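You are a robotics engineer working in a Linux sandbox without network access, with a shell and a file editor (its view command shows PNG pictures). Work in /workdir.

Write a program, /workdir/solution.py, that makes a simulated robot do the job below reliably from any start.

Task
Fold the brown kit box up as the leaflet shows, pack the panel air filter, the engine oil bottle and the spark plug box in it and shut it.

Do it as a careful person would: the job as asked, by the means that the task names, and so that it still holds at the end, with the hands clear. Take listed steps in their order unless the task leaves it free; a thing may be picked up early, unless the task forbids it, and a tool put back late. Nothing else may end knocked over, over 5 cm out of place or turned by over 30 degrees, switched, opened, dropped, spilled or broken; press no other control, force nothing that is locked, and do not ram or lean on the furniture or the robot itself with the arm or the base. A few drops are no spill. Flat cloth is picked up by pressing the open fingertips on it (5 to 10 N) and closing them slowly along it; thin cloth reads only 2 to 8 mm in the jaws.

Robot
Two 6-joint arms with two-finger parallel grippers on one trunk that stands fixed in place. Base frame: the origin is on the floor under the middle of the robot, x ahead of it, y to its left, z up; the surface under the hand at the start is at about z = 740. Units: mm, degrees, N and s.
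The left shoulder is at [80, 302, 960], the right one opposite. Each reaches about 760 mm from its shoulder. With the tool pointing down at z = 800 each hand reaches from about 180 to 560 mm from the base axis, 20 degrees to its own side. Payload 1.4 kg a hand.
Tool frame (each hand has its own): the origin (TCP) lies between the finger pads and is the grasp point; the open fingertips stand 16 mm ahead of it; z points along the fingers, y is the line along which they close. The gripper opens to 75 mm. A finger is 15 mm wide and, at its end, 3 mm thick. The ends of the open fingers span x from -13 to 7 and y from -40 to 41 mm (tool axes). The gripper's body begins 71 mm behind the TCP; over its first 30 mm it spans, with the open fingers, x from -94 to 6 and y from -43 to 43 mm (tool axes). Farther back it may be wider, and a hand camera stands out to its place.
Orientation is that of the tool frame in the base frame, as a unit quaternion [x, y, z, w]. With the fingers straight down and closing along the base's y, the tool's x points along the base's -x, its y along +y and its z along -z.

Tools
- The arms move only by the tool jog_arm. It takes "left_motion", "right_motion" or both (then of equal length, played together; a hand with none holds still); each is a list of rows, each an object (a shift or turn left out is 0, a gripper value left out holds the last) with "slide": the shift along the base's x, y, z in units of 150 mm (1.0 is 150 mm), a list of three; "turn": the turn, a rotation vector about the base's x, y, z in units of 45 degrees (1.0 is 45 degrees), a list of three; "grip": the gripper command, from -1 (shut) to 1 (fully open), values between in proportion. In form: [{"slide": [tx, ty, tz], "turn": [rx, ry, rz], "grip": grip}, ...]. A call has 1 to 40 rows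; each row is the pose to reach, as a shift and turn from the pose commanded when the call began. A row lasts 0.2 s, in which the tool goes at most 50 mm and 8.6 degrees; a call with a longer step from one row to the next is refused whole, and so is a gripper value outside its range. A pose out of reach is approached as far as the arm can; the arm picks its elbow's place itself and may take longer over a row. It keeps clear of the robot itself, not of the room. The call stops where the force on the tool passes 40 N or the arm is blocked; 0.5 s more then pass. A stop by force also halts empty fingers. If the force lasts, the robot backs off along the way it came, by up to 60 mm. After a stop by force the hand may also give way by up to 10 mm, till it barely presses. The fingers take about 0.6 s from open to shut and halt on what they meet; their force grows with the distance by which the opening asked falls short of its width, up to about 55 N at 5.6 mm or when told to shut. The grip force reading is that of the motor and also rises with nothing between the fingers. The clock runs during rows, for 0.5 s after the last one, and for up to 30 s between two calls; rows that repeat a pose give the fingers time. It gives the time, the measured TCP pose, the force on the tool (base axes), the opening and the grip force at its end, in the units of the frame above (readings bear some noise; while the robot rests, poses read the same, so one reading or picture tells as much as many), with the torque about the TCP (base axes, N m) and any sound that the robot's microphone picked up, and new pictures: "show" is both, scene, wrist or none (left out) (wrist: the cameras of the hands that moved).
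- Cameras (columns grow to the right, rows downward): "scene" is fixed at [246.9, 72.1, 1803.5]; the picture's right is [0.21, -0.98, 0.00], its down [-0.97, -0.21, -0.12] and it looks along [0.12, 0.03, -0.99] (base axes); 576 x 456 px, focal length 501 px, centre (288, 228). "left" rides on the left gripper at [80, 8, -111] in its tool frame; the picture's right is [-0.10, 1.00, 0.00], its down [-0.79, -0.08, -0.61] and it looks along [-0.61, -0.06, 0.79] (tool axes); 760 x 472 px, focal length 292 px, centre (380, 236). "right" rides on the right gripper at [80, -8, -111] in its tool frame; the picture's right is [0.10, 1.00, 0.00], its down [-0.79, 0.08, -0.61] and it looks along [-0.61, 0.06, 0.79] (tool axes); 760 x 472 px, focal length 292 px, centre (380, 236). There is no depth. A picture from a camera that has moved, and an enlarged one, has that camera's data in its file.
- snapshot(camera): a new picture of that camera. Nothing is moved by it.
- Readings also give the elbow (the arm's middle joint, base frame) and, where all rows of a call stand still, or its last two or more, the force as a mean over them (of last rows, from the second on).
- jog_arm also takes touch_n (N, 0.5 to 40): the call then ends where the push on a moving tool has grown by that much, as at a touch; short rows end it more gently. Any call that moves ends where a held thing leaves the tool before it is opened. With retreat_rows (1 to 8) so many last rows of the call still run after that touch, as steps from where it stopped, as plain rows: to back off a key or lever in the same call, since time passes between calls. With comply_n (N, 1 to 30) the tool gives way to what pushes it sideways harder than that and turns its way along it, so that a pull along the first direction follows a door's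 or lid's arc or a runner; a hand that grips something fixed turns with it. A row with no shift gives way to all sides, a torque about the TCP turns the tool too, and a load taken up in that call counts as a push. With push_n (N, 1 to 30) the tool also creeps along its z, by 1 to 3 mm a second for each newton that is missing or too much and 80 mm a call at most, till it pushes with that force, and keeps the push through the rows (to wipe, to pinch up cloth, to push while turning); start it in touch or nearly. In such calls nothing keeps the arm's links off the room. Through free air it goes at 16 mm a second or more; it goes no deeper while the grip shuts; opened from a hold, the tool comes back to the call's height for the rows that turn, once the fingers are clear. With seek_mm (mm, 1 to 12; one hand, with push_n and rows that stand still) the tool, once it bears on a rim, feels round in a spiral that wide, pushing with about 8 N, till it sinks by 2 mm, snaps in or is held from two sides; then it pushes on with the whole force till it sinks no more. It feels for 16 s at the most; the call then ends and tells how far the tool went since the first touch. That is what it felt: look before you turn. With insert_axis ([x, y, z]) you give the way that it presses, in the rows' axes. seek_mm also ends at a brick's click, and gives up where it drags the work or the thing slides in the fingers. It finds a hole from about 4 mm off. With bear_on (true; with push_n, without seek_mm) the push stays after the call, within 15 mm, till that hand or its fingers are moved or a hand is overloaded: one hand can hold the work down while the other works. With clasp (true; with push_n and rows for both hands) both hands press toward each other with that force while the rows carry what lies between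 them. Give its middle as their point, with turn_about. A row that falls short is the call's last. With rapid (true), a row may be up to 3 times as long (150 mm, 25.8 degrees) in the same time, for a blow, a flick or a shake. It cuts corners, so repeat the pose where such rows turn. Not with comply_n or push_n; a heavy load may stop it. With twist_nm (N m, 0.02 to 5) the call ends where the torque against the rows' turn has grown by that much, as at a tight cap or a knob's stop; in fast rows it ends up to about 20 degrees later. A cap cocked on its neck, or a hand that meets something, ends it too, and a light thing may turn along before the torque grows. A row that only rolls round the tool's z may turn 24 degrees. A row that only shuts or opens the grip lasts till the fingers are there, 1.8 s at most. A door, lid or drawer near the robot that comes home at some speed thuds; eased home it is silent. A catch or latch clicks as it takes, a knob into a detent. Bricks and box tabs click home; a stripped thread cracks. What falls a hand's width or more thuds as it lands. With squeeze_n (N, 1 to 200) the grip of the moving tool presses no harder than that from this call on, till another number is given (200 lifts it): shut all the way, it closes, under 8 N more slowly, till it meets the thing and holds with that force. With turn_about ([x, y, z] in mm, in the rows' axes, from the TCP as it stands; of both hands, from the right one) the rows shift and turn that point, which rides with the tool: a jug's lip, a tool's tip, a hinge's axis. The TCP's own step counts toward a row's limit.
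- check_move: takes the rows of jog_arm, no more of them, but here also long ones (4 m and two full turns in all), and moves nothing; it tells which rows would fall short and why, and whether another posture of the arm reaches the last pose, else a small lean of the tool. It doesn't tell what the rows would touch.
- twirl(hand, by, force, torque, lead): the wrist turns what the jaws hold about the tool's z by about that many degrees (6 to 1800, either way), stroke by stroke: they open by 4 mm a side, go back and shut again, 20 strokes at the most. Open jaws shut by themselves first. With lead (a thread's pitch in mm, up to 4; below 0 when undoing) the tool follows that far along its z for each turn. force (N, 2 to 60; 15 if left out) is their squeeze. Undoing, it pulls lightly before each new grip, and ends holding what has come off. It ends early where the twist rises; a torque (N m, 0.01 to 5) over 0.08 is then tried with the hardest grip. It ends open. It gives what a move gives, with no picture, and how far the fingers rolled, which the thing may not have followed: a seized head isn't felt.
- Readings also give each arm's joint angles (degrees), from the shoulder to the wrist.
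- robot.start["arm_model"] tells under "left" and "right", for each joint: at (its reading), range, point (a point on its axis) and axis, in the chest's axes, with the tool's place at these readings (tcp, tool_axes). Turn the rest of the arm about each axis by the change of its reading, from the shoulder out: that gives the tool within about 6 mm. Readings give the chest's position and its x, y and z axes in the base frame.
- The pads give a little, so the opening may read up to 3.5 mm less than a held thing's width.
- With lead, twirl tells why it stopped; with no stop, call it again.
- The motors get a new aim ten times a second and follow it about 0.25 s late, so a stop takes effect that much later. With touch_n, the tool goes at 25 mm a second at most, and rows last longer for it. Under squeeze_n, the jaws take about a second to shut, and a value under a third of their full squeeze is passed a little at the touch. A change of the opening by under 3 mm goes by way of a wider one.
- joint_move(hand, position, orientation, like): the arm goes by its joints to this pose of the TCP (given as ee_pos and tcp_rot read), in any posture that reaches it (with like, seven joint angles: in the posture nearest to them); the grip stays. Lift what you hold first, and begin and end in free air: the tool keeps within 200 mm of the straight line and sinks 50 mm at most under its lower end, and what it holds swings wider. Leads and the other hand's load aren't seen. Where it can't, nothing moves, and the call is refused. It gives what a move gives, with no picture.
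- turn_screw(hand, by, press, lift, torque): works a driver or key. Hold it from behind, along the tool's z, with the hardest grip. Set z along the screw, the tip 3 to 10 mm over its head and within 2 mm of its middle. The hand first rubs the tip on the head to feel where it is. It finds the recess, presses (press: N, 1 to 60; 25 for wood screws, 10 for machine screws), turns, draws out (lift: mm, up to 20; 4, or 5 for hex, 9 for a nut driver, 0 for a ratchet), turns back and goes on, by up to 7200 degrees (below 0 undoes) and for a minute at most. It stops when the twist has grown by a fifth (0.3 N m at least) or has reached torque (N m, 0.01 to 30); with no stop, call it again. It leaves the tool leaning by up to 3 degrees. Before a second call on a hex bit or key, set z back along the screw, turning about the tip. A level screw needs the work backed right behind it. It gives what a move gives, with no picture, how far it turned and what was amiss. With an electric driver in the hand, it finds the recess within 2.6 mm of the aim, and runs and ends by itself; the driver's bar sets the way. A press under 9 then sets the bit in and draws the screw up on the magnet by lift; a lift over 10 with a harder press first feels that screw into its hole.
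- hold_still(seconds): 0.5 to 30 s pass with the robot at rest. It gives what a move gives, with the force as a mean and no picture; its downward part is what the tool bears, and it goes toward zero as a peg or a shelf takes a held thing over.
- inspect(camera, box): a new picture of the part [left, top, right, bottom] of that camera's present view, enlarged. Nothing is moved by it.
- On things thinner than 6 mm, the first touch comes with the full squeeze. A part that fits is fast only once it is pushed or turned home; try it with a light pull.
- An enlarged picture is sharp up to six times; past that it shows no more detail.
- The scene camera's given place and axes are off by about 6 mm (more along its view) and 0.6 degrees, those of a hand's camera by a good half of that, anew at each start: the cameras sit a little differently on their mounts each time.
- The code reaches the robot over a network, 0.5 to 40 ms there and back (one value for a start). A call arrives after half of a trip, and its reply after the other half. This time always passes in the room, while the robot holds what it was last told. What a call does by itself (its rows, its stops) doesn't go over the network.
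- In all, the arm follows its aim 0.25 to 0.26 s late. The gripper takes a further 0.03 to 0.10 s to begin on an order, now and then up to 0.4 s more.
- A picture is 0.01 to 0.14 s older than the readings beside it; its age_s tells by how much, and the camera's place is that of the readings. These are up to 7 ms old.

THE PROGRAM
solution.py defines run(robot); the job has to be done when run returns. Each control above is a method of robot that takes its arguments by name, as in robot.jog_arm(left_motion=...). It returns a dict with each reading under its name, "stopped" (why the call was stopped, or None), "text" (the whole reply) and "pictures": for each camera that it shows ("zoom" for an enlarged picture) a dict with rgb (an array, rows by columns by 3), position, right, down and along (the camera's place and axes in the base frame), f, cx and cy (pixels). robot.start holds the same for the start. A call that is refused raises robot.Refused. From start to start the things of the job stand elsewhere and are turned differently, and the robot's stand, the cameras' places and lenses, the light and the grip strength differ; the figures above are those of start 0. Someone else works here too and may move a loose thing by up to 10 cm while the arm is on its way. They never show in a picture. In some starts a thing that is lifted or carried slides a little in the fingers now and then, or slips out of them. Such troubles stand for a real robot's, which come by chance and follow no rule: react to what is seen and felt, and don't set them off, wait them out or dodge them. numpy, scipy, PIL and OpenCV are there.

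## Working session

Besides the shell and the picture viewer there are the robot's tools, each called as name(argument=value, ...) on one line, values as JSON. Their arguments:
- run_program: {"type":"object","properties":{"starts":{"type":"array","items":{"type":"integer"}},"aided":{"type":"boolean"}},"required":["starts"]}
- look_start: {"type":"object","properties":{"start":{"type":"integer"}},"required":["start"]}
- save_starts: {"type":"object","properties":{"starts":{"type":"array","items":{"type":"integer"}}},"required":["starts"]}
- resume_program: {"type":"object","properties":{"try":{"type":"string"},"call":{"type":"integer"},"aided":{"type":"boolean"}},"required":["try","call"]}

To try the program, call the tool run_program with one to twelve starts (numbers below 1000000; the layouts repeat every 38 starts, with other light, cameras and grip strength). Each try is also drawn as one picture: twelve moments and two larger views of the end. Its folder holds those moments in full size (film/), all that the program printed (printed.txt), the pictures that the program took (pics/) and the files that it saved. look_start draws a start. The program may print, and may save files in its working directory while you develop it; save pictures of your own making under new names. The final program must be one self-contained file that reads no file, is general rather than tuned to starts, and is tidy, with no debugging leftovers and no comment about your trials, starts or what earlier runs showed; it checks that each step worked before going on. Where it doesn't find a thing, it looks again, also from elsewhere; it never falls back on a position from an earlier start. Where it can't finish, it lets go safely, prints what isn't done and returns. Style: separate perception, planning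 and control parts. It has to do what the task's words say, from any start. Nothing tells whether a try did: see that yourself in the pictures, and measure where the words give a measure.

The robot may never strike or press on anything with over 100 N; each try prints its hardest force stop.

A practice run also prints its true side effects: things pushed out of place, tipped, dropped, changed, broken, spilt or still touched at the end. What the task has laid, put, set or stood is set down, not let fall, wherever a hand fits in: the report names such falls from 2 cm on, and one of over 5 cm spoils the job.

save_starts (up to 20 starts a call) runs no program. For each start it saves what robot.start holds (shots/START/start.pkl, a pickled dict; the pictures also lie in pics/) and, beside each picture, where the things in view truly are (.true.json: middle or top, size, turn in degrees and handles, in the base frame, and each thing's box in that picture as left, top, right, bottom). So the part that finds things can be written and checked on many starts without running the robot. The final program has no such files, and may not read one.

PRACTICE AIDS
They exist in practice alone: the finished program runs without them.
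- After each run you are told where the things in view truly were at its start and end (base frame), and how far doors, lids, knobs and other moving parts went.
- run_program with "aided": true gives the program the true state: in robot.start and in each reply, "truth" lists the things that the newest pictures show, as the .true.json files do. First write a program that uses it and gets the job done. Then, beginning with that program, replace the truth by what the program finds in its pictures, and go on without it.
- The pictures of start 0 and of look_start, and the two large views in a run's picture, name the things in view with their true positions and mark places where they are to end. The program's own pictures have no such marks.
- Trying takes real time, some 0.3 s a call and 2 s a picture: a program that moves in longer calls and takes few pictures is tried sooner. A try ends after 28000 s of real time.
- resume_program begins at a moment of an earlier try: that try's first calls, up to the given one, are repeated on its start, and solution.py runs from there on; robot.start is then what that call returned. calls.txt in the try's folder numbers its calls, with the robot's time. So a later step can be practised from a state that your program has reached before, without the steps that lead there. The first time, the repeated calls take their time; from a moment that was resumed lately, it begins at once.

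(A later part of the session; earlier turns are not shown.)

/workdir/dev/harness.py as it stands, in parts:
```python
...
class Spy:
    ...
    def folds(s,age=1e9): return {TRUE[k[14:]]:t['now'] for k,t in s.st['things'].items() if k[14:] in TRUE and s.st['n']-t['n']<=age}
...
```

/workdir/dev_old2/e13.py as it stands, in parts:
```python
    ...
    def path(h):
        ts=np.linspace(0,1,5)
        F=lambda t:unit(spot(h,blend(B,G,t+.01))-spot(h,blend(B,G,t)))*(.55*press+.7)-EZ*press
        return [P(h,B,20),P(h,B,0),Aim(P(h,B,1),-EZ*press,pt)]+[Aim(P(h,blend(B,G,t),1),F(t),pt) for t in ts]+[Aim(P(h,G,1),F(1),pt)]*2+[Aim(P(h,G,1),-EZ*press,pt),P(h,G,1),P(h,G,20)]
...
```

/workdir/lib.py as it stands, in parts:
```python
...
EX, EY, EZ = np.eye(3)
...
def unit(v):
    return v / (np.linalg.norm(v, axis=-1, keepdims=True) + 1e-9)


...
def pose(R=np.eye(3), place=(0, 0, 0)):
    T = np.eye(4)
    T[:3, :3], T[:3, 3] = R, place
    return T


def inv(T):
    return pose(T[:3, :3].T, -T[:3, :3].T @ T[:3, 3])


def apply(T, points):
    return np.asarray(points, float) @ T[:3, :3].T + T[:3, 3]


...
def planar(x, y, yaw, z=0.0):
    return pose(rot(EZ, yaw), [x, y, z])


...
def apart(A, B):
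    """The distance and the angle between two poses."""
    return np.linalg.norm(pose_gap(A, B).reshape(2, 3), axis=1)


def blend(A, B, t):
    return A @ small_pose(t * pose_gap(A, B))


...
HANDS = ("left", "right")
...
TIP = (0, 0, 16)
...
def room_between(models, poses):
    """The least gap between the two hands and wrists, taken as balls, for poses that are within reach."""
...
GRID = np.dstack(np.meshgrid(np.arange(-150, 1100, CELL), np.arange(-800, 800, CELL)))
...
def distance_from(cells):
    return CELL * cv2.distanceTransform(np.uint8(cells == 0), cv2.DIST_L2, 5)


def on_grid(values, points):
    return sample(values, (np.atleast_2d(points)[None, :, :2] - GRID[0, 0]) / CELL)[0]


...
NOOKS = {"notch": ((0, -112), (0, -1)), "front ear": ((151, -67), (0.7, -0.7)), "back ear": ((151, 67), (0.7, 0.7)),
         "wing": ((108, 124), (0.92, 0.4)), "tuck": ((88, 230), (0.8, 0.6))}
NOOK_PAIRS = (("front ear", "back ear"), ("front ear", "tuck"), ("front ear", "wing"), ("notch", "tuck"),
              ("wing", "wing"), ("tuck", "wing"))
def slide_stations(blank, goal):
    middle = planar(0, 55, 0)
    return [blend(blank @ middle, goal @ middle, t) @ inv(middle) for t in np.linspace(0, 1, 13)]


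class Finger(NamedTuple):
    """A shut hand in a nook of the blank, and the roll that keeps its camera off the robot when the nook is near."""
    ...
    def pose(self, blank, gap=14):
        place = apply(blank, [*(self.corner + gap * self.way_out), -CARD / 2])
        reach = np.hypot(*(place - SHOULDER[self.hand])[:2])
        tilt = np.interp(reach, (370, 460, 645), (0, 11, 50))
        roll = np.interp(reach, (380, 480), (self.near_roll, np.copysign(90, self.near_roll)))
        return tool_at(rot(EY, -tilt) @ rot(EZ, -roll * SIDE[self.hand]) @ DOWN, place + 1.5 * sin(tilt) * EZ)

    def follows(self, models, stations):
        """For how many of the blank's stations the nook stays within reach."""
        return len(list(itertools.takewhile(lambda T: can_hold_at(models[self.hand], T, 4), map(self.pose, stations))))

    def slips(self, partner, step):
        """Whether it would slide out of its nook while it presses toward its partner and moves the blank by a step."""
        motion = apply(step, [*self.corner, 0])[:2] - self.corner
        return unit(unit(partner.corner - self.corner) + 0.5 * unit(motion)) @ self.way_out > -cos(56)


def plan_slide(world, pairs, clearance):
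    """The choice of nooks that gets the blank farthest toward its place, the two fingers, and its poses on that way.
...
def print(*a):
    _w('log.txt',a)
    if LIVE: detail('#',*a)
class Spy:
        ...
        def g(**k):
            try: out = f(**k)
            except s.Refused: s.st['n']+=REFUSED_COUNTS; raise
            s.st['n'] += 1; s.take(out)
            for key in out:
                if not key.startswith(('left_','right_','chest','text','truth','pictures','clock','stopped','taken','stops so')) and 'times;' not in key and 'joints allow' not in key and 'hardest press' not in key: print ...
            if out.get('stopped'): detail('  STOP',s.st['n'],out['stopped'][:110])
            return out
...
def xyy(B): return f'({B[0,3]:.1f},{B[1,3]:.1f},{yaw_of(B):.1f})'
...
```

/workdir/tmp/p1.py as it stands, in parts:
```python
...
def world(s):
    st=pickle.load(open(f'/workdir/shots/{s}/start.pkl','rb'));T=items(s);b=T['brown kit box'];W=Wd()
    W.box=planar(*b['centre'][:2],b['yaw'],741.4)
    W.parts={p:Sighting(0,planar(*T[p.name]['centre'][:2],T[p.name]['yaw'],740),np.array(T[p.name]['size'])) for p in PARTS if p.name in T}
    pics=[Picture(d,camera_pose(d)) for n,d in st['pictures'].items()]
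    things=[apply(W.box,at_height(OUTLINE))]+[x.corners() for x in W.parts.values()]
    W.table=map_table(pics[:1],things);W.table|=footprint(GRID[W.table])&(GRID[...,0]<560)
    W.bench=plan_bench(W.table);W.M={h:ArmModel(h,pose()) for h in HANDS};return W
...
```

```bash
cd /workdir && cat > tmp/sl2.py <<'E'
import sys,types;sys.path.insert(0,'/workdir');sys.path.insert(0,'/workdir/tmp')
from lib import *
import p1
def options(world):
    models, room = world.arms.model, distance_from(~world.table)
    stations = slide_stations(world.box, world.bench.crosswise);out=[]
    for choice in itertools.product(NOOK_PAIRS, (1, -1), (HANDS, HANDS[::-1])):
        (first, second), mirror, hands = choice
        nooks = np.array(NOOKS[first]) * [mirror, 1], np.array(NOOKS[second]) * [-mirror, 1]
        fingers = [max((Finger(hand, *nook, roll) for roll in (0, 50, -50, -80)), key=lambda finger: finger.follows(models, stations)) for hand, nook in zip(hands, nooks)]
        way=[];sl=[0,0];cl=999;why='reach'
        for station in stations[:min(finger.follows(models, stations) for finger in fingers)]:
            poses = {finger.hand: finger.pose(station, -4) for finger in fingers}
            across = unit(poses["left"][:3, 3] - poses["right"][:3, 3])[1]
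            footing = on_grid(room, [apply(finger.pose(station), TIP) for finger in fingers]).min()
            r=room_between(models, poses)
            if across<.55 or footing<12 or r<25: why='across' if across<.55 else 'foot' if footing<12 else 'room';break
            if way:
                for i,(one,two) in enumerate((fingers,fingers[::-1])):
                    m=apply(inv(way[-1])@station,[*one.corner,0])[:2]-one.corner
                    sl[i]=max(sl[i],np.degrees(np.arccos(-unit(unit(two.corner-one.corner)+.5*unit(m))@unit(one.way_out))))
            way.append(station);cl=min(cl,r)
        if len(way)>1: out.append(f'{first[0]}{second[0]}{mirror}{hands[0][0]} n{len(way)} sl{sl[0]:.0f},{sl[1]:.0f} cl{cl:.0f} {why}')
    return out
for n in map(int,sys.argv[1:]):
    w=p1.world(n);w.arms=types.SimpleNamespace(model=w.M);w.slides=collections.Counter()
    for k in range(9):
        if not (apart(w.box,w.bench.crosswise)>(22,6)).any(): break
        builtins.print(n,xyy(w.box),' | '.join(options(w)))
        p=plan_slide(w,NOOK_PAIRS,45) or plan_slide(w,NOOK_PAIRS,25)
        if not p: break
        w.slides[p[0]]+=1;w.box=p[2][-1]
E
python3 tmp/sl2.py 3 4 6 18 28 33 34 24 27; grep -h -A3 slide runs/098_start24/log.txt | head -30; grep -h -A1 slide runs/098_start27/log.txt | head -30
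```

```text
3 (272.0,66.0,-81.0) 
4 (531.0,-28.0,101.0) fb1l n9 sl7,2 cl84 foot | fb-1r n4 sl42,50 cl29 across | fw1l n9 sl18,40 cl91 foot | fw-1r n2 sl33,15 cl32 across | ww1l n2 sl42,6 cl27 foot | ww-1r n2 sl6,42 cl27 foot
4 (476.7,-0.2,153.7) fb1l n2 sl8,1 cl79 foot | ft1l n2 sl30,43 cl222 foot | fw1l n2 sl18,38 cl100 foot | nt1l n13 sl14,63 cl127 reach
4 (473.8,0.2,155.9) nt1l n13 sl14,63 cl127 reach
6 (499.0,-140.0,5.0) ft-1r n5 sl22,9 cl141 foot | fw-1r n8 sl34,15 cl37 across | nt1r n2 sl12,62 cl90 foot | nt-1r n5 sl34,11 cl66 across
6 (515.3,-99.8,63.3) fb1l n11 sl8,4 cl40 foot | fb-1r n7 sl41,51 cl38 across | ft-1r n2 sl21,10 cl118 foot | fw-1r n5 sl32,15 cl53 across | tw1l n2 sl27,31 cl42 foot
6 (493.8,-46.2,111.9) fb1l n10 sl8,3 cl59 foot | fb-1r n3 sl41,51 cl37 across | fw1l n10 sl19,37 cl71 foot | ww1l n3 sl45,6 cl41 foot | ww-1r n3 sl6,45 cl41 foot
6 (434.3,-5.3,163.0) nt1l n13 sl15,61 cl154 reach
18 (253.0,-5.0,-81.0) ww1r n3 sl6,42 cl45 room | ww-1l n3 sl42,6 cl45 room
18 (275.7,1.0,-97.5) 
28 (467.0,11.0,131.0) fb1l n8 sl7,2 cl58 foot | ft1l n8 sl28,44 cl202 foot | fw1l n8 sl17,41 cl74 foot | nt1l n13 sl12,65 cl117 reach
28 (435.6,9.0,159.6) nt1l n13 sl13,65 cl154 reach
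33 (459.0,-99.0,49.0) fb-1r n7 sl43,50 cl54 across | fw-1r n6 sl33,14 cl57 across
33 (463.8,-36.2,114.5) fb1l n9 sl8,0 cl60 foot | fb-1r n2 sl43,50 cl47 across | fw1l n9 sl18,38 cl83 foot
33 (431.7,-5.3,158.2) nt1l n13 sl15,62 cl154 reach
34 (484.0,0.0,66.0) fb1l n10 sl6,4 cl68 foot | fb-1r n7 sl46,49 cl33 across | fw-1r n5 sl36,12 cl43 across
34 (442.2,12.7,151.5) fb1l n3 sl7,2 cl59 foot | ft1l n3 sl28,44 cl206 foot | fw1l n3 sl17,41 cl81 foot | nt1l n13 sl12,65 cl154 reach
34 (437.1,11.5,156.2) fb1l n2 sl7,2 cl58 foot | ft1l n2 sl28,44 cl204 foot | fw1l n2 sl17,41 cl77 foot | nt1l n13 sl12,65 cl154 reach
34 (434.9,10.9,158.2) nt1l n13 sl12,65 cl154 reach
24 (434.0,23.0,121.0) fb1l n11 sl5,5 cl59 across | fw1l n12 sl15,42 cl66 reach | ww1l n3 sl37,5 cl42 reach | ww-1r n3 sl5,37 cl42 reach
27 (361.0,-11.0,42.0) fb-1r n8 sl46,49 cl56 reach | ft-1r n2 sl23,4 cl300 reach | fw-1r n6 sl36,9 cl68 reach | nt-1r n2 sl40,14 cl187 reach
27 (420.6,9.9,122.5) fb1l n9 sl6,5 cl62 foot | ft1l n12 sl26,44 cl164 reach | fw1l n12 sl15,42 cl67 reach | nt1l n13 sl15,65 cl107 reach
95 81s slide the blank between the hands
 true (362.6,9.1,155.0) | err (0.3,0.0,-0.0) q0.76
 true (362.6,9.1,155.0) | err (0.4,0.1,-0.0) q0.78
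124 107s slide the blank between the hands
 true (361.8,8.9,156.2) | err (0.2,0.3,-0.1) q0.76
 true (361.8,8.9,156.2) | err (0.2,0.4,-0.1) q0.78
152 133s slide the blank between the hands
 true (367.7,7.9,159.0) | err (0.2,0.2,0.0) q0.80
 true (367.7,7.9,159.0) | err (0.2,0.3,0.0) q0.82
180 158s slide the blank between the hands
 true (367.9,7.9,159.1) | err (0.5,0.0,0.0) q0.80
 true (367.9,7.9,159.1) | err (0.6,0.0,0.0) q0.82
208 182s slide the blank between the hands
 true (367.0,7.3,159.4) | err (0.5,0.0,-0.0) q0.80
 true (367.0,7.3,159.4) | err (0.3,0.2,-0.0) q0.82
236 206s slide the blank between the hands
 true (367.5,5.8,160.0) | err (0.7,0.1,-0.0) q0.80
 true (367.5,5.8,160.0) | err (0.7,0.2,-0.0) q0.82
265 231s slide the blank between the hands
 true (368.3,5.1,160.4) | err (0.4,0.3,0.0) q0.80
 true (368.3,5.1,160.4) | err (0.5,0.3,0.0) q0.83
294 256s slide the blank between the hands
 true (368.0,4.5,160.5) | err (0.4,-0.1,0.1) q0.80
 true (368.0,4.5,160.5) | err (0.5,-0.0,0.1) q0.82
323 281s slide the blank between the hands
 true (370.8,3.7,160.7) | err (-0.1,0.0,-0.0) q0.80
 true (370.8,3.7,160.7) | err (-0.1,0.1,-0.0) q0.83
351 305s slide the blank between the hands
Not done: could not slide the blank between the hands.
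end call 351 clock 305 real 519
117 108s slide the blank between the hands
 true (415.8,11.2,111.4) | err (0.3,0.3,-0.0) q0.86
136 131s slide the blank between the hands
 true (383.3,3.6,164.7) | err (0.7,-0.3,0.1) q0.89
--
165 157s slide the blank between the hands
 true (381.3,3.2,165.5) | err (0.9,-0.1,-0.0) q0.88
--
194 182s slide the blank between the hands
 true (381.3,3.2,165.5) | err (0.7,-0.2,0.1) q0.89
--
222 206s slide the blank between the hands
 true (380.8,2.3,165.6) | err (0.7,-0.2,0.1) q0.88
--
250 229s slide the blank between the hands
 true (380.4,2.3,165.7) | err (0.7,-0.2,0.0) q0.88
--
278 254s slide the blank between the hands
 true (380.4,2.1,165.7) | err (0.8,-0.0,0.0) q0.88
--
306 278s slide the blank between the hands
 true (380.1,1.3,165.8) | err (0.6,-0.2,0.1) q0.88
--
334 302s slide the blank between the hands
 true (380.5,0.4,165.9) | err (0.6,0.2,-0.0) q0.88
--
362 326s slide the blank between the hands
Not done: could not slide the blank between the hands.
end call 362 clock 326 real 528
```

```bash
cd /workdir && ls runs | grep -E 'start(0|3|18|12)$' | tail -12 | tr '\n' ' '; for r in 090_start3 090_start0 090_start18 090_start4 090_start6; do [ -d runs/$r ] && (echo; echo $r; grep -h -E -A1 'frame|slide' runs/$r/log.txt | grep -E 'true|frame' | cut -c1-60 | tr '\n' ' '); done; sed -i 's/r<25/r<-10/' tmp/sl2.py; echo; python3 tmp/sl2.py 0 3 18; grep -n -A16 'def room_between' src/b_arm.py; grep -n -B1 -A12 '^OUTLINE' src/c_box.py
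```

```text
075_start18 075_start3 076_start18 079_start0 079_start18 082_start0 082_start18 087_start0 087_start12 087_start18 087_start3 088_start18 
090_start4
frame (-10.2,2.5,0.1) box (521.0,-24.7,101.0) bench 420.0 42  true (469.9,-7.0,150.8) | err (0.6,0.4,-0.1) q0.98  true (409.7,0.2,174.4) | err (1.1,0.1,-0.1) q0.98 
0 (296.0,149.0,-89.0) ww1r n5 sl14,38 cl-10 room | ww-1l n5 sl38,14 cl-10 room | tw-1l n2 sl24,58 cl10 room
0 (301.3,139.2,-96.6) fb-1l n9 sl3,9 cl164 reach | ft-1l n11 sl25,44 cl187 reach | fw-1l n11 sl14,43 cl168 reach | ww1r n4 sl13,38 cl-7 room | ww-1l n4 sl38,13 cl-7 room | tw1r n4 sl18,57 cl-6 room
0 (387.8,29.7,-166.1) ft-1l n13 sl27,41 cl136 reach | fw-1l n13 sl16,26 cl56 reach | nt1l n13 sl28,10 cl134 reach | nt-1l n13 sl8,69 cl207 reach
3 (272.0,66.0,-81.0) ww1r n5 sl2,39 cl-10 room | ww-1l n5 sl39,2 cl-10 room
18 (253.0,-5.0,-81.0) ww1r n5 sl6,44 cl-2 room | ww-1l n5 sl44,6 cl-2 room | tw-1l n2 sl28,60 cl-3 room
18 (275.7,1.0,-97.5) ww1r n3 sl7,44 cl6 room | ww-1l n3 sl44,7 cl6 room | tw1r n8 sl18,68 cl-7 room
139:def room_between(models, poses):
140-    """The least gap between the two hands and wrists, taken as balls, for poses that are within reach."""
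141-    balls, radii = [], np.array([35, 55, 38])
142-    for hand, T in poses.items():
143-        wrist = models[hand].base @ link_poses(hand, inverse(hand, inv(models[hand].base) @ T))[3]
144-        balls.append(np.r_[apply(T, [(-44, 0, -150), (-55, 0, -78)]), apply(wrist, [SHOULDER[hand] + [399, 0, 390]])])
145-    return (np.linalg.norm(balls[0][:, None] - balls[1], axis=2) - radii - radii[:, None]).min()
146-
147-
56-PANELS = build_panels()
57:OUTLINE = build_outline()
58-
59-
60-def panel_poses(box, folds):
61-    """The pose of each panel, given the angle of each crease; a panel keeps its coordinates of the flat blank."""
62-    poses = {}
63-    for name, panel in PANELS.items():
64-        poses[name] = poses.get(panel.parent, box) @ hinge(panel.crease, panel.axis, folds.get(name, 0))
65-    return poses
66-
67-
68-def panel_corners(box, folds):
69-    return [apply(T, at_height(PANELS[name].outline)) for name, T in panel_poses(box, folds).items()]
```

```bash
cd /workdir && for r in 087_start3 087_start0 087_start18 088_start18 087_start12 098_start21; do [ -d runs/$r ] && (echo; echo $r; grep -h -E -A2 'frame|slide' runs/$r/log.txt | grep -E 'true|frame|Trying|NOTE' | cut -c1-110 | cut -d'|' -f1 | tr '\n' ' '); done; grep -E 'slide_blank|feel_table|STOP' runs/087_start3/detail.txt | cut -c1-130 | head -16;  grep -E 'slide_blank|STOP|Trying|NOTE' runs/098_start21/detail.txt | cut -c1-190 | head -24
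```

```text
087_start3
frame (-8.3,-0.1,-0.2) box (264.3,64.5,-80.9) bench 380.0 425.0  true (264.3,64.5,-80.9)   true (276.2,60.3,-96.3)   true (283.6,55.2,-101.5)  Trying to slide the blank between the hands: stopped in row 33 (left hand): the force on the tool passed its l  true (341.9,41.6,-140.8)   true (341.9,41.6,-140.8)   true (388.7,16.2,-169.6)   true (388.7,16.2,-169.6)   true (395.5,7.8,-172.9)   true (395.5,7.8,-172.9)   true (386.1,-0.6,-178.9)  
087_start0
frame (-1.0,1.0,0.5) box (293.9,152.6,-88.9) bench 410.0 425.0  true (294.0,152.5,-88.9)   true (301.2,142.7,-94.7)   true (380.3,45.8,-158.5)   true (413.6,27.3,-171.0)   true (413.6,27.3,-171.0)   true (427.9,11.6,-176.7)   true (427.9,11.6,-176.7)  
087_start18
frame (-6.2,-2.1,0.2) box (246.7,-6.2,-80.5) bench 405.0 425.0  true (246.7,-6.2,-80.5)   true (276.8,6.0,-103.9)  Trying to slide the blank between the hands: stopped in row 34 (left hand): the force on the tool passed its l  true (352.4,33.9,-146.8)   true (352.4,33.9,-146.8)   true (407.1,20.5,-168.7)   true (407.1,20.5,-168.7)   true (420.1,11.4,-172.6)   true (420.1,11.4,-172.6)   true (412.0,-0.9,-178.1)  
088_start18

087_start12
frame (5.1,1.3,-0.0) box (332.0,-92.8,-91.9) bench 385.0 425.0  true (332.0,-92.8,-91.9)   true (333.2,-72.8,-106.9)   true (389.8,2.9,-171.5)   true (391.2,-1.7,-178.4)  
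098_start21
frame (4.8,3.0,0.4) box (503.8,84.0,169.1) bench 410.0 425.0  true (503.8,83.9,169.1)   NOTE 89 left hand out of reach, approached as far as the arm can row 2 (row 2: the arm would meet the other a  NOTE 90 left hand out of reach, approached as far as the arm can row 1 (row 1: the arm would meet the other a Trying to slide the blank between the hands: left hand out of reach, approached as far as the arm can  NOTE 94 left hand out of reach, approached as far as the arm can row 6 (row 6: joint 4 at its end (1 is at th  NOTE 98 right hand out of reach, approached as far as the arm can row 4 (row 4: the arm would meet the other   NOTE 114 left hand out of reach, approached as far as the arm can row 1 (row 1: the arm would meet the other  Trying to slide the blank between the hands: left hand out of reach, approached as far as the arm can  NOTE 122 right hand out of reach, approached as far as the arm can row 3 (row 3: the arm would meet the other  true (490.3,77.7,169.1)   NOTE 138 left hand out of reach, approached as far as the arm can row 1 (row 1: the arm would meet the other  Trying to slide the blank between the hands: left hand out of reach, approached as far as the arm can  true (486.3,76.0,169.0) RFe=3   NOTE 163 left hand out of reach, approached as far as the arm can row 1 (row 1: the arm would meet the other  Trying to slide the blank between the hands: left hand out of reach, approached as far as the arm can  NOTE 171 right hand out of reach, approached as far as the arm can row 4 (row 4: the arm would meet the other  true (476.2,75.5,167.0) RFe=4   NOTE 191 left hand out of reach, approached as far as the arm can row 1 (row 1: the arm would meet the other  Trying to slide the blank between the hands: left hand out of reach, approached as far as the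 arm can  NOTE 193 left hand out of reach, approached as far as the arm can row 1 (row 1: the arm would meet the other   NOTE 194 left hand out of reach, approached as far as the arm can row 1 (row 1: the arm would meet the other  Trying to slide the blank between the hands: the blank is out of the hands' reach  true (471.3,54.0,175.3) RFe=5  Trying to slide the blank between the hands: the blank is out of the hands' reach  true (471.3,54.0,175.3) RFe=5  Trying to slide the blank between the hands: the blank is out of the hands' reach  true (471.3,54.0,175.3) RFe=5  Trying to slide the blank between the hands: the blank is out of the hands' reach  true (471.3,54.0,175.3) RFe=5  98 slide_blank SW l[131 120 59]F[4 -2 0]o0.0 
99 slide_blank SW l[131 120 58]F[1 -1 -1]o0.0 r[131 119 59]F[2 -1 -1]o0.0 
100 slide_blank l[128 121 9]F[2 -1 -1]o0.0 r[128 120 10]F[0 0 -1]o0.0 
101 feel_table l[129 120 2]F[1 0 0]o0.0 r[128 120 3]F[0 0 -1]o0.0 
102 feel_table l[129 121 -4]F[2 0 -3]o0.0 r[128 120 -2]F[0 0 -5]o0.0 
103 feel_table l[129 121 -4]F[1 -1 -6]o0.0 r[128 120 -2]F[-1 0 -5]o0.0 
104 slide_blank l[156 61 -3]F[3 -2 -2]o0.0 r[103 137 -1]F[3 -2 0]o0.0 x=287 y=61 yaw=-95
105 slide_blank l[128 123 48]F[1 0 2]o0.0 r[128 122 50]F[2 0 1]o0.0 x=284
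111 slide_blank SW l[132 120 59]F[4 -2 0]o0.0 
112 slide_blank SW l[132 120 59]F[0 0 0]o0.0 r[131 119 58]F[2 -3 0]o0.0 
113 slide_blank l[127 120 8]F[0 0 -1]o0.0 r[128 121 9]F[0 0 -1]o0.0 
114 feel_table l[127 121 1]F[3 -1 -1]o0.0 r[129 121 2]F[0 0 -2]o0.0 
115 feel_table l[127 121 -4]F[2 0 -4]o0.0 r[129 121 -2]F[2 -2 -6]o0.0 
116 feel_table l[127 121 -4]F[2 -1 -5]o0.0 r[129 121 -2]F[3 -1 -4]o0.0 
117 slide_blank l[137 88 -3]F[4 -2 -1]o0.0 r[118 116 -1]F[-3 5 -1]o0.0 x=291 y=56 yaw=-101
118 slide_blank l[128 123 49]F[-1 1 2]o0.0 r[128 122 48]F[1 0 2]o0.0 
81 slide_blank SW l[-160 76 59]F[1 -1 -1]o0.0 
82 slide_blank SW l[-160 76 59]F[1 0 0]o0.0 r[160 77 60]F[3 -4 -1]o0.0 
83 slide_blank l[-161 77 8]F[0 0 -1]o0.0 r[162 75 13]F[4 -4 -1]o0.0 
86 slide_blank l[-161 77 -3]F[-1 0 -2]o0.0 r[160 78 -1]F[-3 3 2]o0.0 
87 slide_blank l[-151 66 -3]F[3 0 -1]o0.0 r[148 64 1]F[2 -5 -2]o0.0 
88 slide_blank l[-155 56 -2]F[-4 -1 0]o0.0 r[144 70 1]F[0 0 1]o0.0 x=493 y=73
# NOTE 89 left hand out of reach, approached as far as the arm can row 2 (row 2: the arm would meet the other arm; short by 4.0 mm and 0.0 degrees)
89 slide_blank l[-159 49 -3]F[0 -3 0]o0.0 r[139 76 2]F[-4 4 2]o0.0 x=490 y=70 yaw=171
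# NOTE 90 left hand out of reach, approached as far as the arm can row 1 (row 1: the arm would meet the other arm; short by 10.0 mm and 1.0 degrees)
90 slide_blank l[-159 48 -3]F[-1 0 -1]o0.0 r[136 79 1]F[-4 4 0]o0.0 
# Trying to slide the blank between the hands: left hand out of reach, approached as far as the arm can
# NOTE 94 left hand out of reach, approached as far as the arm can row 6 (row 6: joint 4 at its end (1 is at the shoulder); short by 7.0 mm and 0.0 degrees)
# NOTE 98 right hand out of reach, approached as far as the arm can row 4 (row 4: the arm would meet the other arm; short by 18.0 mm and 0.0 degrees)
106 slide_blank SW l[-159 76 59]F[3 -1 -1]o0.0 
107 slide_blank SW l[-159 76 58]F[1 1 -2]o0.0 r[161 76 61]F[0 -1 -1]o0.0 
108 slide_blank l[-162 76 8]F[0 0 -1]o0.0 r[161 76 10]F[4 -4 -2]o0.0 
112 slide_blank l[-162 76 -3]F[1 0 -2]o0.0 r[160 76 -1]F[-4 3 1]o0.0 
113 slide_blank l[-150 65 -2]F[2 -1 -1]o0.0 r[149 64 -2]F[4 -6 -3]o0.0 
# NOTE 114 left hand out of reach, approached as far as the arm can row 1 (row 1: the arm would meet the other arm; short by 8.0 mm and 0.0 degrees)
114 slide_blank l[-152 63 -2]F[1 -1 -1]o0.0 r[145 70 0]F[1 -3 -1]o0.0 x=490 y=67
# Trying to slide the blank between the hands: left hand out of reach, approached as far as the arm can
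# NOTE 122 right hand out of reach, approached as far as the arm can row 3 (row 3: the arm would meet the other arm; short by 12.0 mm and 0.0 degrees)
130 slide_blank SW l[-159 76 59]F[2 -2 -1]o0.0 
131 slide_blank SW l[-159 76 59]F[-1 0 0]o0.0 r[161 77 60]F[3 -5 -1]o0.0 
```

```bash
cd /workdir && ./ed <<'E'
sub('''            footing = on_grid(room, [apply(finger.pose(station), TIP) for finger in fingers]).min()
''','''            tips = np.array([apply(finger.pose(station), TIP) for finger in fingers])
            footing = np.maximum(on_grid(room, tips), on_grid(room, tips + OVERHANG * bool(way) * EX)).min()
''')
sub('''              ("wing", "wing"), ("tuck", "wing"))
''','''              ("wing", "wing"), ("tuck", "wing"))
OVERHANG = 50  # how far a sliding fingertip may follow the blank over the table's front edge
''')
sub('''    plan = plan_slide(world, pairs, clearance=45) or plan_slide(world, pairs, clearance=25)
''','''    plan = next(filter(None, (plan_slide(world, pairs, clearance) for clearance in (45, 22, 0))), None)
''')
E
./mk 'USE_TRUTH=False'
cat > tmp/sl.py <<'E'
import sys,types;sys.path.insert(0,'/workdir');sys.path.insert(0,'/workdir/tmp')
from lib import *
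import p1
rng=np.random.default_rng(int(sys.argv[1]))
for n in map(int,sys.argv[2:]):
    w=p1.world(n);w.arms=types.SimpleNamespace(model=w.M);w.slides=collections.Counter();o=f'{n}:'
    for k in range(10):
        if not (apart(w.box,w.bench.crosswise)>(22,6)).any(): break
        for c,cl in zip(('','!','!!'),(45,22,0)):
            p=plan_slide(w,NOOK_PAIRS,cl)
            if p: break
        if not p: o+=' NONE'+xyy(w.box);break
        w.slides[p[0]]+=1;w.box=blend(w.box,p[2][-1],rng.uniform(.85,1))@planar(*rng.normal(0,(3,3,1)));o+=f' {p[0][0][0][0]}{p[0][0][1][0]}{len(p[2])}{c}'
    builtins.print(o,end='; ',flush=True)
E
(timeout 550 python3 tmp/sl.py 1 $(seq 0 18) > tmp/sl_a.txt 2>&1 & timeout 550 python3 tmp/sl.py 1 $(seq 19 37) > tmp/sl_b.txt 2>&1; wait; cat tmp/sl_a.txt; echo; cat tmp/sl_b.txt)
```

```text
0: ww2! ft11 nt13; 1: fw12 ft13; 2: fb7 fw12 ft13; 3: ww3! ft11 nt13; 4: fb11 NONE(463.7,-0.9,161.5); 5: fw13; 6: ft7 fw12 NONE(422.9,0.5,170.4); 7: ft12 ft13; 8: ft13; 9: ft13 nt13; 10: fw13 ft13; 11: ft13; 12: ft13 nt13; 13: fw8 ft13 nt13; 14: fw12 ft13; 15: ft13; 16: ft13 nt13; 17: fb4 fw13; 18: ww3 ww2! ft10 nt13; 
19: fw12 ft13; 20: ft13; 21: nt13; 22: fb7 ft12 ft13; 23: fw13 nt13; 24: fw12 ft10; 25: ft13; 26: ft13; 27: fb8 ft12 ft13; 28: ft12 NONE(422.1,2.4,171.8); 29: fb7 ft12 ft13; 30: fb6 ft13 nt13; 31: ft13 nt13; 32: fb10 ft5 nt13; 33: fb7 fw12 NONE(418.8,-0.2,169.6); 34: fb12 NONE(428.6,11.8,168.6); 35: ft13; 36: fb6 ft13; 37: fw13; 
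```

```bash
cd /workdir && cat > tmp/e.py <<'E'
import sys,types;sys.path.insert(0,'/workdir');sys.path.insert(0,'/workdir/tmp')
from lib import *
import p1
for n in range(38):
    w=p1.world(n);g=GRID[w.table];m=abs(g[:,1])<30
    builtins.print(n,int(g[m,0].min()),int(g[m,0].max()),int(w.bench.crosswise[0,3]),end='; ')
E
python3 tmp/e.py; sed -n 1,58p src/c_box.py
```

```text
0 198 670 410; 1 242 726 410; 2 214 650 435; 3 186 610 375; 4 350 1050 440; 5 330 822 420; 6 298 766 410; 7 250 742 410; 8 310 770 410; 9 294 766 410; 10 298 770 410; 11 166 650 410; 12 186 630 390; 13 186 658 410; 14 190 650 410; 15 254 754 410; 16 198 694 410; 17 226 702 405; 18 158 642 445; 19 210 706 410; 20 286 770 410; 21 226 738 410; 22 194 702 410; 23 194 718 410; 24 218 698 410; 25 174 1054 410; 26 198 702 410; 27 202 678 410; 28 298 790 410; 29 202 694 410; 30 250 734 410; 31 174 690 410; 32 178 606 395; 33 302 770 410; 34 306 782 410; 35 194 690 410; 36 210 670 410; 37 226 718 410; # ======================================================================================================
# Models: the box and the parts
# ======================================================================================================
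# The box's frame lies in the middle of its floor, x toward its right wall and y toward the lid.

CARD = 2.8
WALL, LID, TUCK = 58.0, 114.5, 52.3
TABS = 2  # on each inner wall
WALL_UP, EAR_IN = 58, 80  # the least angles of a wall that is up and of an ear that is in


class Panel(NamedTuple):
    parent: str
    crease: tuple
    axis: np.ndarray
    outline: np.ndarray


def mirrored(half):
    return np.array(half + [(-x, y) for x, y in half[::-1]], float)


def build_panels():
    notched = [(4, -107), (9.7, -112.3), (11.2, -117.4), (90, -117.4), (90, -59)]
    rounded = [(77.8, 231.5), (77.8, 262), (75.8, 270), (70.3, 278), (63.7, 282.2), (56, 283.8)]
    panels = {"floor": Panel("", (0, 0, 0), EX, mirrored([(93.2, -59), (93.2, 59)])),
              "front": Panel("floor", (0, -59, 0), -EX, mirrored(notched)),
              "back": Panel("floor", (0, 59, 0), EX, mirrored([(90, 59), (90, 117)])),
              "lid": Panel("back", (0, 117, 0), EX, mirrored([(82, 117), (82, 231.5)])),
              "tuck": Panel("lid", (0, 231.5, 0), EX, mirrored(rounded))}
    ear = [(90, 62.7), (141.4, 62.7), (145.3, 66.4), (145.3, 99.4), (120, 113.4), (90, 115.3)]
    wing = [(82, 120.3), (91, 121.8), (98.5, 125.4), (107, 132.4), (115.6, 142.3), (123.2, 154), (131.3, 168.5),
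            (131.3, 208.4), (82, 226)]
    for side, s in (("left ", -1), ("right ", 1)):
        for name, parent, x, outline in (
                ("front ear", "front", 90, [(x, -y) for x, y in ear[::-1]]),
                ("back ear", "back", 90, ear),
                ("wing", "lid", 82, wing),
                ("outer", "floor", 93.2, [(93.2, -60.7), (151.2, -60.7), (151.2, 60.7), (93.2, 60.7)]),
                ("rim", side + "outer", 151.2, [(151.2, -56.6), (158, -56.6), (158, 56.6), (151.2, 56.6)]),
                ("inner", side + "rim", 158, [(158, -56.6), (214.9, -53.4), (214.9, 53.4), (158, 56.6)])):
            panels[side + name] = Panel(parent, (s * x, 0, 0), -s * EY, (np.array(outline, float) * [s, 1])[::s])
    return panels


def build_outline():
    """The cut edge of the flat blank."""
    flank = [(90.5, -117.4), (91.5, -115.3), (120, -113.4), (145.3, -99.4), (145.3, -66.4), (141.4, -62.7),
             (100, -62.7), (100, -60.7), (152.6, -60.7), (152.6, -56.6), (214.9, -53.4), (214.9, -43),
             (218, -40.5), (218, -22), (214.9, -19)]
    return mirrored([(4, -107), (9.7, -112.3), (11.2, -117.4)] + flank + [(x, -y) for x, y in flank[::-1]]
                    + [(83, 117.6)] + PANELS["right wing"].outline.tolist() + [(82.9, 232.3)]
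                    + PANELS["tuck"].outline[:6].tolist())


PANELS = build_panels()
OUTLINE = build_outline()
```

```bash
cd /workdir && ./ed <<'E'
sub('''        way, skew = [], 0
''','''        way, skew, worth = [], 0, 1
''')
sub('''            slips = way and any(one.slips(two, inv(way[-1]) @ station) for one, two in (fingers, fingers[::-1]))
            if slips or across < 0.55 or footing < 12 or room_between(models, poses) < clearance:
                break
''','''            if across < 0.55 or footing < 12 or room_between(models, poses) < clearance:
                break
            if way and any(one.slips(two, inv(way[-1]) @ station) for one, two in (fingers, fingers[::-1])):
                worth = 0.3
''')
sub("score = len(way) - skew","score = worth * len(way) - skew")
sub("    A choice counts for less the more often it has been tried.","    A choice counts for less if a finger may slip, and the more often it has been tried.")
sub('''    if folds["back"] < 25 and (apart(world.box, world.bench.crosswise) > (22, 6)).any():
''','''    leeway = np.add((22, 6), np.multiply((3, 1.5), max(0, sum(world.slides.values()) - 3)))
    if folds["back"] < 25 and (apart(world.box, world.bench.crosswise) > leeway).any():
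''')
E
./mk 'USE_TRUTH=False'
(timeout 550 python3 tmp/sl.py 1 $(seq 0 18) > tmp/sl_a.txt 2>&1 & timeout 550 python3 tmp/sl.py 1 $(seq 19 37) > tmp/sl_b.txt 2>&1; wait; cat tmp/sl_a.txt; echo; cat tmp/sl_b.txt)
```

```text
0: ww2! ft11 nt13; 1: fw12 ft13; 2: fb7 fw12 ft13; 3: ww3! ft11 nt13; 4: fb11 nt13; 5: fw13; 6: ft7 fw12 ft11; 7: ft12; 8: ft13 nt13; 9: ft13; 10: fw13 ft13; 11: ft13; 12: ft13; 13: fw8 ft13 nt13; 14: fw12 ft13; 15: ft13; 16: ft13 nt13; 17: fb4 fw13; 18: ww3 ww2! ft10 nt13; 
19: fw12 ft13; 20: ft13; 21: nt13; 22: fb7 ft12 ft13; 23: fw13 nt13; 24: fw12 ft10; 25: ft13; 26: ft13; 27: fb8 ft12 ft13; 28: ft12 nt13; 29: fb7 ft12 ft13; 30: fb6 ft13 nt13; 31: ft13; 32: fb10 ft5 nt13; 33: fb7 fw12 nt13; 34: fb12 nt13; 35: ft13; 36: fb6 ft13 nt13; 37: fw13 ft13; 
```

run_program(starts=[15,20,21,24,27,7,6,28,29,30,33,34], aided=true)

```text
start 15: the program ran to its end; ended at 458 s after 332 calls; force stops 1, the hardest at 46 N; side effects: none; picture: runs/099_start15/film.png
truly, at the start (base frame, mm): brown kit box middle [469.0, -19.0, 741.0], turned -164.0 degrees; panel air filter middle [485.0, 219.0, 750.0], turned -152.0 degrees; brown kit box inside top [470.0, -23.0, 743.0], turned -164.0 degrees; engine oil bottle middle [410.0, -314.0, 752.0], turned 89.0 degrees; spark plug box middle [561.0, 361.0, 752.0], turned -83.0 degrees; brown kit box right inner wall middle [289.0, -69.0, 741.0], turned to 0.0 degrees (shut 90.0, open 0.0); brown kit box right wall top middle [319.0, -61.0, 741.0], turned to 0.0 degrees (shut 90.0, open 0.0); brown kit box right outer wall middle [351.0, -52.0, 741.0], turned to -0.0 degrees (shut 90.0, open 0.0); brown kit box right back ear middle [380.0, -134.0, 741.0], turned to 0.0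 degrees (shut 90.0, open 0.0); brown kit box right front ear middle [333.0, 33.0, 741.0], turned to -0.0 degrees (shut 90.0, open 0.0); brown kit box front wall middle [445.0, 66.0, 741.0], turned to 0.0 degrees (shut 90.0, open 0.0); brown kit box right lid wing middle [416.0, -216.0, 741.0], turned to 0.0 degrees (shut 90.0, open 0.0); brown kit box left front ear middle [557.0, 96.0, 741.0], turned to -0.0 degrees (shut 90.0, open 0.0); brown kit box back wall middle [492.0, -104.0, 741.0], turned to -0.0 degrees (shut 90.0, open 0.0); brown kit box lid middle [516.0, -187.0, 741.0], turned to -0.0 degrees (shut 90.0, open 0.0); brown kit box left outer wall middle [586.0, 14.0, 741.0], turned to -0.0 degrees (shut 90.0, open 0.0)
truly, at the end (base frame, mm): brown kit box middle [423.0, 2.0, 741.0], turned -90.0 degrees; panel air filter middle [411.0, 455.0, 750.0], turned -168.0 degrees; brown kit box inside top [427.0, 2.0, 743.0], turned -90.0 degrees; engine oil bottle middle [393.0, -537.0, 752.0], turned -18.0 degrees; spark plug box middle [561.0, 361.0, 752.0], turned -83.0 degrees; brown kit box right inner wall middle [422.0, -184.0, 743.0], turned to 0.6 degrees (shut 90.0, open 0.0); brown kit box right wall top middle [422.0, -153.0, 742.0], turned to 0.8 degrees (shut 90.0, open 0.0); brown kit box left wall top middle [423.0, 92.0, 800.0], turned to 87.0 degrees (shut 90.0, open 0.0); brown kit box left lid wing middle [487.0, 105.0, 858.0], turned to 0.0 degrees (shut 90.0, open 0.0); brown kit box left front ear middle [387.0, 92.0, 772.0], turned to 89.5 degrees (shut 90.0, open 0.0); brown kit box right lid wing middle [487.0, -101.0, 858.0], turned to 0.1 degrees (shut 90.0, open 0.0); brown kit box right front ear middle [386.0, -83.0, 772.0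], turned to 100.7 degrees (shut 90.0, open 0.0); brown kit box left outer wall middle [423.0, 96.0, 771.0], turned to 89.5 degrees (shut 90.0, open 0.0); brown kit box right outer wall middle [422.0, -120.0, 742.0], turned to 0.5 degrees (shut 90.0, open 0.0); brown kit box left inner wall middle [423.0, 89.0, 771.0], turned to 92.3 degrees (shut 90.0, open 0.0); brown kit box right back ear middle [457.0, -85.0, 770.0], turned to 96.7 degrees (shut 90.0, open 0.0)
truly, parts that move: brown kit box right inner wall turns from 90 (shut) to 0 (open) degrees: 0 at the start, 0 to 0.6 on the way, 0.6 at the end; brown kit box right wall top turns from 90 (shut) to 0 (open) degrees: 0 at the start, 0 to 0.8 on the way, 0.8 at the end; brown kit box right outer wall turns from 90 (shut) to 0 (open) degrees: -0 at the start, -0 to 2.5 on the way, 0.5 at the end; brown kit box right back ear turns from 90 (shut) to 0 (open) degrees: 0 at the start, -7.9 to 172 on the way, 96.7 at the end; brown kit box right front ear turns from 90 (shut) to 0 (open) degrees: -0 at the start, -14.5 to 172 on the way, 100.7 at the end; brown kit box front wall turns from 90 (shut) to 0 (open) degrees: 0 at the start, 0 to 141.7 on the way, 84.2 at the end; brown kit box right lid wing turns from 90 (shut) to 0 (open) degrees: 0 at the start, 0 to 0.1 on the way, 0.1 at the end; brown kit box left front ear turns from 90 (shut) to 0 (open) degrees: -0 at the start, -14.5 to 172 on the way, 89.5 at the end

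start 20: the program ran to its end; ended at 460 s after 333 calls; force stops 0; side effects: none; picture: runs/099_start20/film.png
truly, at the start (base frame, mm): brown kit box middle [395.0, 50.0, 741.0], turned -103.0 degrees; panel air filter middle [624.0, 298.0, 750.0], turned 89.0 degrees; brown kit box inside top [399.0, 49.0, 743.0], turned -103.0 degrees; engine oil bottle middle [614.0, -149.0, 752.0], turned -11.0 degrees; spark plug box middle [498.0, 354.0, 752.0], turned 75.0 degrees; brown kit box right front ear middle [284.0, -43.0, 741.0], turned to -0.0 degrees (shut 90.0, open 0.0); brown kit box right outer wall middle [367.0, -69.0, 741.0], turned to -0.0 degrees (shut 90.0, open 0.0); brown kit box right wall top middle [360.0, -100.0, 741.0], turned to 0.0 degrees (shut 90.0, open 0.0); brown kit box front wall middle [310.0, 70.0, 741.0], turned to 0.0 degrees (shut 90.0, open 0.0); brown kit box right inner wall middle [353.0, -131.0, 741.0], turned to 0.0 degrees (shut 90.0, open 0.0); brown kit box right back ear middle [453.0, -82.0, 741.0], turned to 0.0 degrees (shut 90.0, open 0.0); brown kit box back wall middle [481.0, 30.0, 741.0], turned to -0.0 degrees (shut 90.0, open 0.0); brown kit box left front ear middle [337.0, 183.0, 741.0], turned to -0.0 degrees (shut 90.0, open 0.0); brown kit box left outer wall middle [423.0, 170.0, 741.0], turned to -0.0 degrees (shut 90.0, open 0.0); brown kit box right lid wing middle [543.0, -90.0, 741.0], turned to 0.0 degrees (shut 90.0, open 0.0); brown kit box left wall top middle [431.0, 201.0, 741.0], turned to 0.0 degrees (shut 90.0, open 0.0)
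truly, at the end (base frame, mm): brown kit box middle [411.0, -3.0, 741.0], turned -90.0 degrees; panel air filter middle [624.0, 298.0, 750.0], turned 89.0 degrees; brown kit box inside top [415.0, -3.0, 743.0], turned -90.0 degrees; engine oil bottle middle [562.0, -339.0, 752.0], turned -2.0 degrees; spark plug box middle [570.0, 407.0, 752.0], turned 6.0 degrees; brown kit box right inner wall middle [412.0, -189.0, 743.0], turned to 0.5 degrees (shut 90.0, open 0.0); brown kit box right wall top middle [412.0, -158.0, 742.0], turned to 0.8 degrees (shut 90.0, open 0.0); brown kit box left lid wing middle [475.0, 101.0, 858.0], turned to 0.0 degrees (shut 90.0, open 0.0); brown kit box left wall top middle [411.0, 88.0, 800.0], turned to 88.7 degrees (shut 90.0, open 0.0); brown kit box right lid wing middle [476.0, -106.0, 858.0], turned to 0.0 degrees (shut 90.0, open 0.0); brown kit box right front ear middle [375.0, -87.0, 772.0], turned to 101.8 degrees (shut 90.0, open 0.0); brown kit box left outer wall middle [411.0, 91.0, 771.0], turned to 89.5 degrees (shut 90.0, open 0.0); brown kit box right outer wall middle [412.0, -125.0, 742.0], turned to 0.4 degrees (shut 90.0, open 0.0); brown kit box left inner wall middle [411.0, 84.0, 771.0], turned to 90.6 degrees (shut 90.0, open 0.0); brown kit box right back ear middle [445.0, -89.0, 769.0], turned to 97.4 degrees (shut 90.0, open 0.0)
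truly, parts that move: brown kit box right front ear turns from 90 (shut) to 0 (open) degrees: -0 at the start, -12.7 to 172 on the way, 101.8 at the end; brown kit box right outer wall turns from 90 (shut) to 0 (open) degrees: -0 at the start, -0 to 2.5 on the way, 0.4 at the end; brown kit box right wall top turns from 90 (shut) to 0 (open) degrees: 0 at the start, 0 to 0.8 on the way, 0.8 at the end; brown kit box front wall turns from 90 (shut) to 0 (open) degrees: 0 at the start, 0 to 140.9 on the way, 84.5 at the end; brown kit box right inner wall turns from 90 (shut) to 0 (open) degrees: 0 at the start, 0 to 0.6 on the way, 0.5 at the end; brown kit box right back ear turns from 90 (shut) to 0 (open) degrees: 0 at the start, -7.4 to 169.6 on the way, 97.4 at the end; brown kit box back wall turns from 90 (shut) to 0 (open) degrees: -0 at the start, -0 to 139.2 on the way, 89.6 at the end; brown kit box left front ear turns from 90 (shut) to 0 (open) degrees: -0 at the start, -12.7 to 172 on the way, 89.9 at the end

start 21: the program ran to its end; ended at 413 s after 287 calls; force stops 1, the hardest at 44 N; side effects: none; picture: runs/099_start21/film.png
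truly, at the start (base frame, mm): brown kit box middle [500.0, 77.0, 741.0], turned 169.0 degrees; panel air filter middle [545.0, 303.0, 750.0], turned 151.0 degrees; brown kit box inside top [499.0, 73.0, 743.0], turned 169.0 degrees; engine oil bottle middle [602.0, -311.0, 752.0], turned -121.0 degrees; spark plug box middle [386.0, 291.0, 752.0], turned -95.0 degrees; brown kit box right front ear middle [403.0, 185.0, 741.0], turned to -0.0 degrees (shut 90.0, open 0.0); brown kit box right inner wall middle [317.0, 114.0, 741.0], turned to 0.0 degrees (shut 90.0, open 0.0); brown kit box right wall top middle [348.0, 108.0, 741.0], turned to 0.0 degrees (shut 90.0, open 0.0); brown kit box right outer wall middle [380.0, 101.0, 741.0], turned to -0.0 degrees (shut 90.0, open 0.0); brown kit box right lid wing middle [364.0, -75.0, 741.0], turned to 0.0 degrees (shut 90.0, open 0.0); brown kit box right back ear middle [369.0, 15.0, 741.0], turned to 0.0 degrees (shut 90.0, open 0.0); brown kit box front wall middle [517.0, 163.0, 741.0], turned to 0.0 degrees (shut 90.0, open 0.0); brown kit box lid middle [465.0, -94.0, 741.0], turned to -0.0 degrees (shut 90.0, open 0.0); brown kit box tuck flap middle [449.0, -175.0, 741.0], turned to -0.0 degrees (shut 90.0, open 0.0); brown kit box back wall middle [482.0, -9.0, 741.0], turned to -0.0 degrees (shut 90.0, open 0.0); brown kit box left front ear middle [630.0, 140.0, 741.0], turned to -0.0 degrees (shut 90.0, open 0.0)
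truly, at the end (base frame, mm): brown kit box middle [416.0, -8.0, 741.0], turned -90.0 degrees; panel air filter middle [545.0, 303.0, 750.0], turned 151.0 degrees; brown kit box inside top [420.0, -8.0, 743.0], turned -90.0 degrees; engine oil bottle middle [602.0, -311.0, 752.0], turned -121.0 degrees; spark plug box middle [406.0, 447.0, 752.0], turned -169.0 degrees; brown kit box right inner wall middle [417.0, -195.0, 743.0], turned to 0.8 degrees (shut 90.0, open 0.0); brown kit box right wall top middle [417.0, -163.0, 742.0], turned to 1.0 degrees (shut 90.0, open 0.0); brown kit box left lid wing middle [480.0, 96.0, 858.0], turned to 0.1 degrees (shut 90.0, open 0.0); brown kit box right lid wing middle [481.0, -111.0, 858.0], turned to 0.0 degrees (shut 90.0, open 0.0); brown kit box left wall top middle [415.0, 82.0, 800.0], turned to 89.6 degrees (shut 90.0, open 0.0); brown kit box right front ear middle [380.0, -93.0, 772.0], turned to 101.4 degrees (shut 90.0, open 0.0); brown kit box right outer wall middle [416.0, -131.0, 742.0], turned to 0.6 degrees (shut 90.0, open 0.0); brown kit box left outer wall middle [415.0, 86.0, 771.0], turned to 89.5 degrees (shut 90.0, open 0.0); brown kit box left inner wall middle [415.0, 78.0, 771.0], turned to 89.7 degrees (shut 90.0, open 0.0); brown kit box right back ear middle [450.0, -94.0, 770.0], turned to 98.9 degrees (shut 90.0, open 0.0); brown kit box tuck flap middle [486.0, -8.0, 939.0], turned to -1.0 degrees (shut 90.0, open 0.0)
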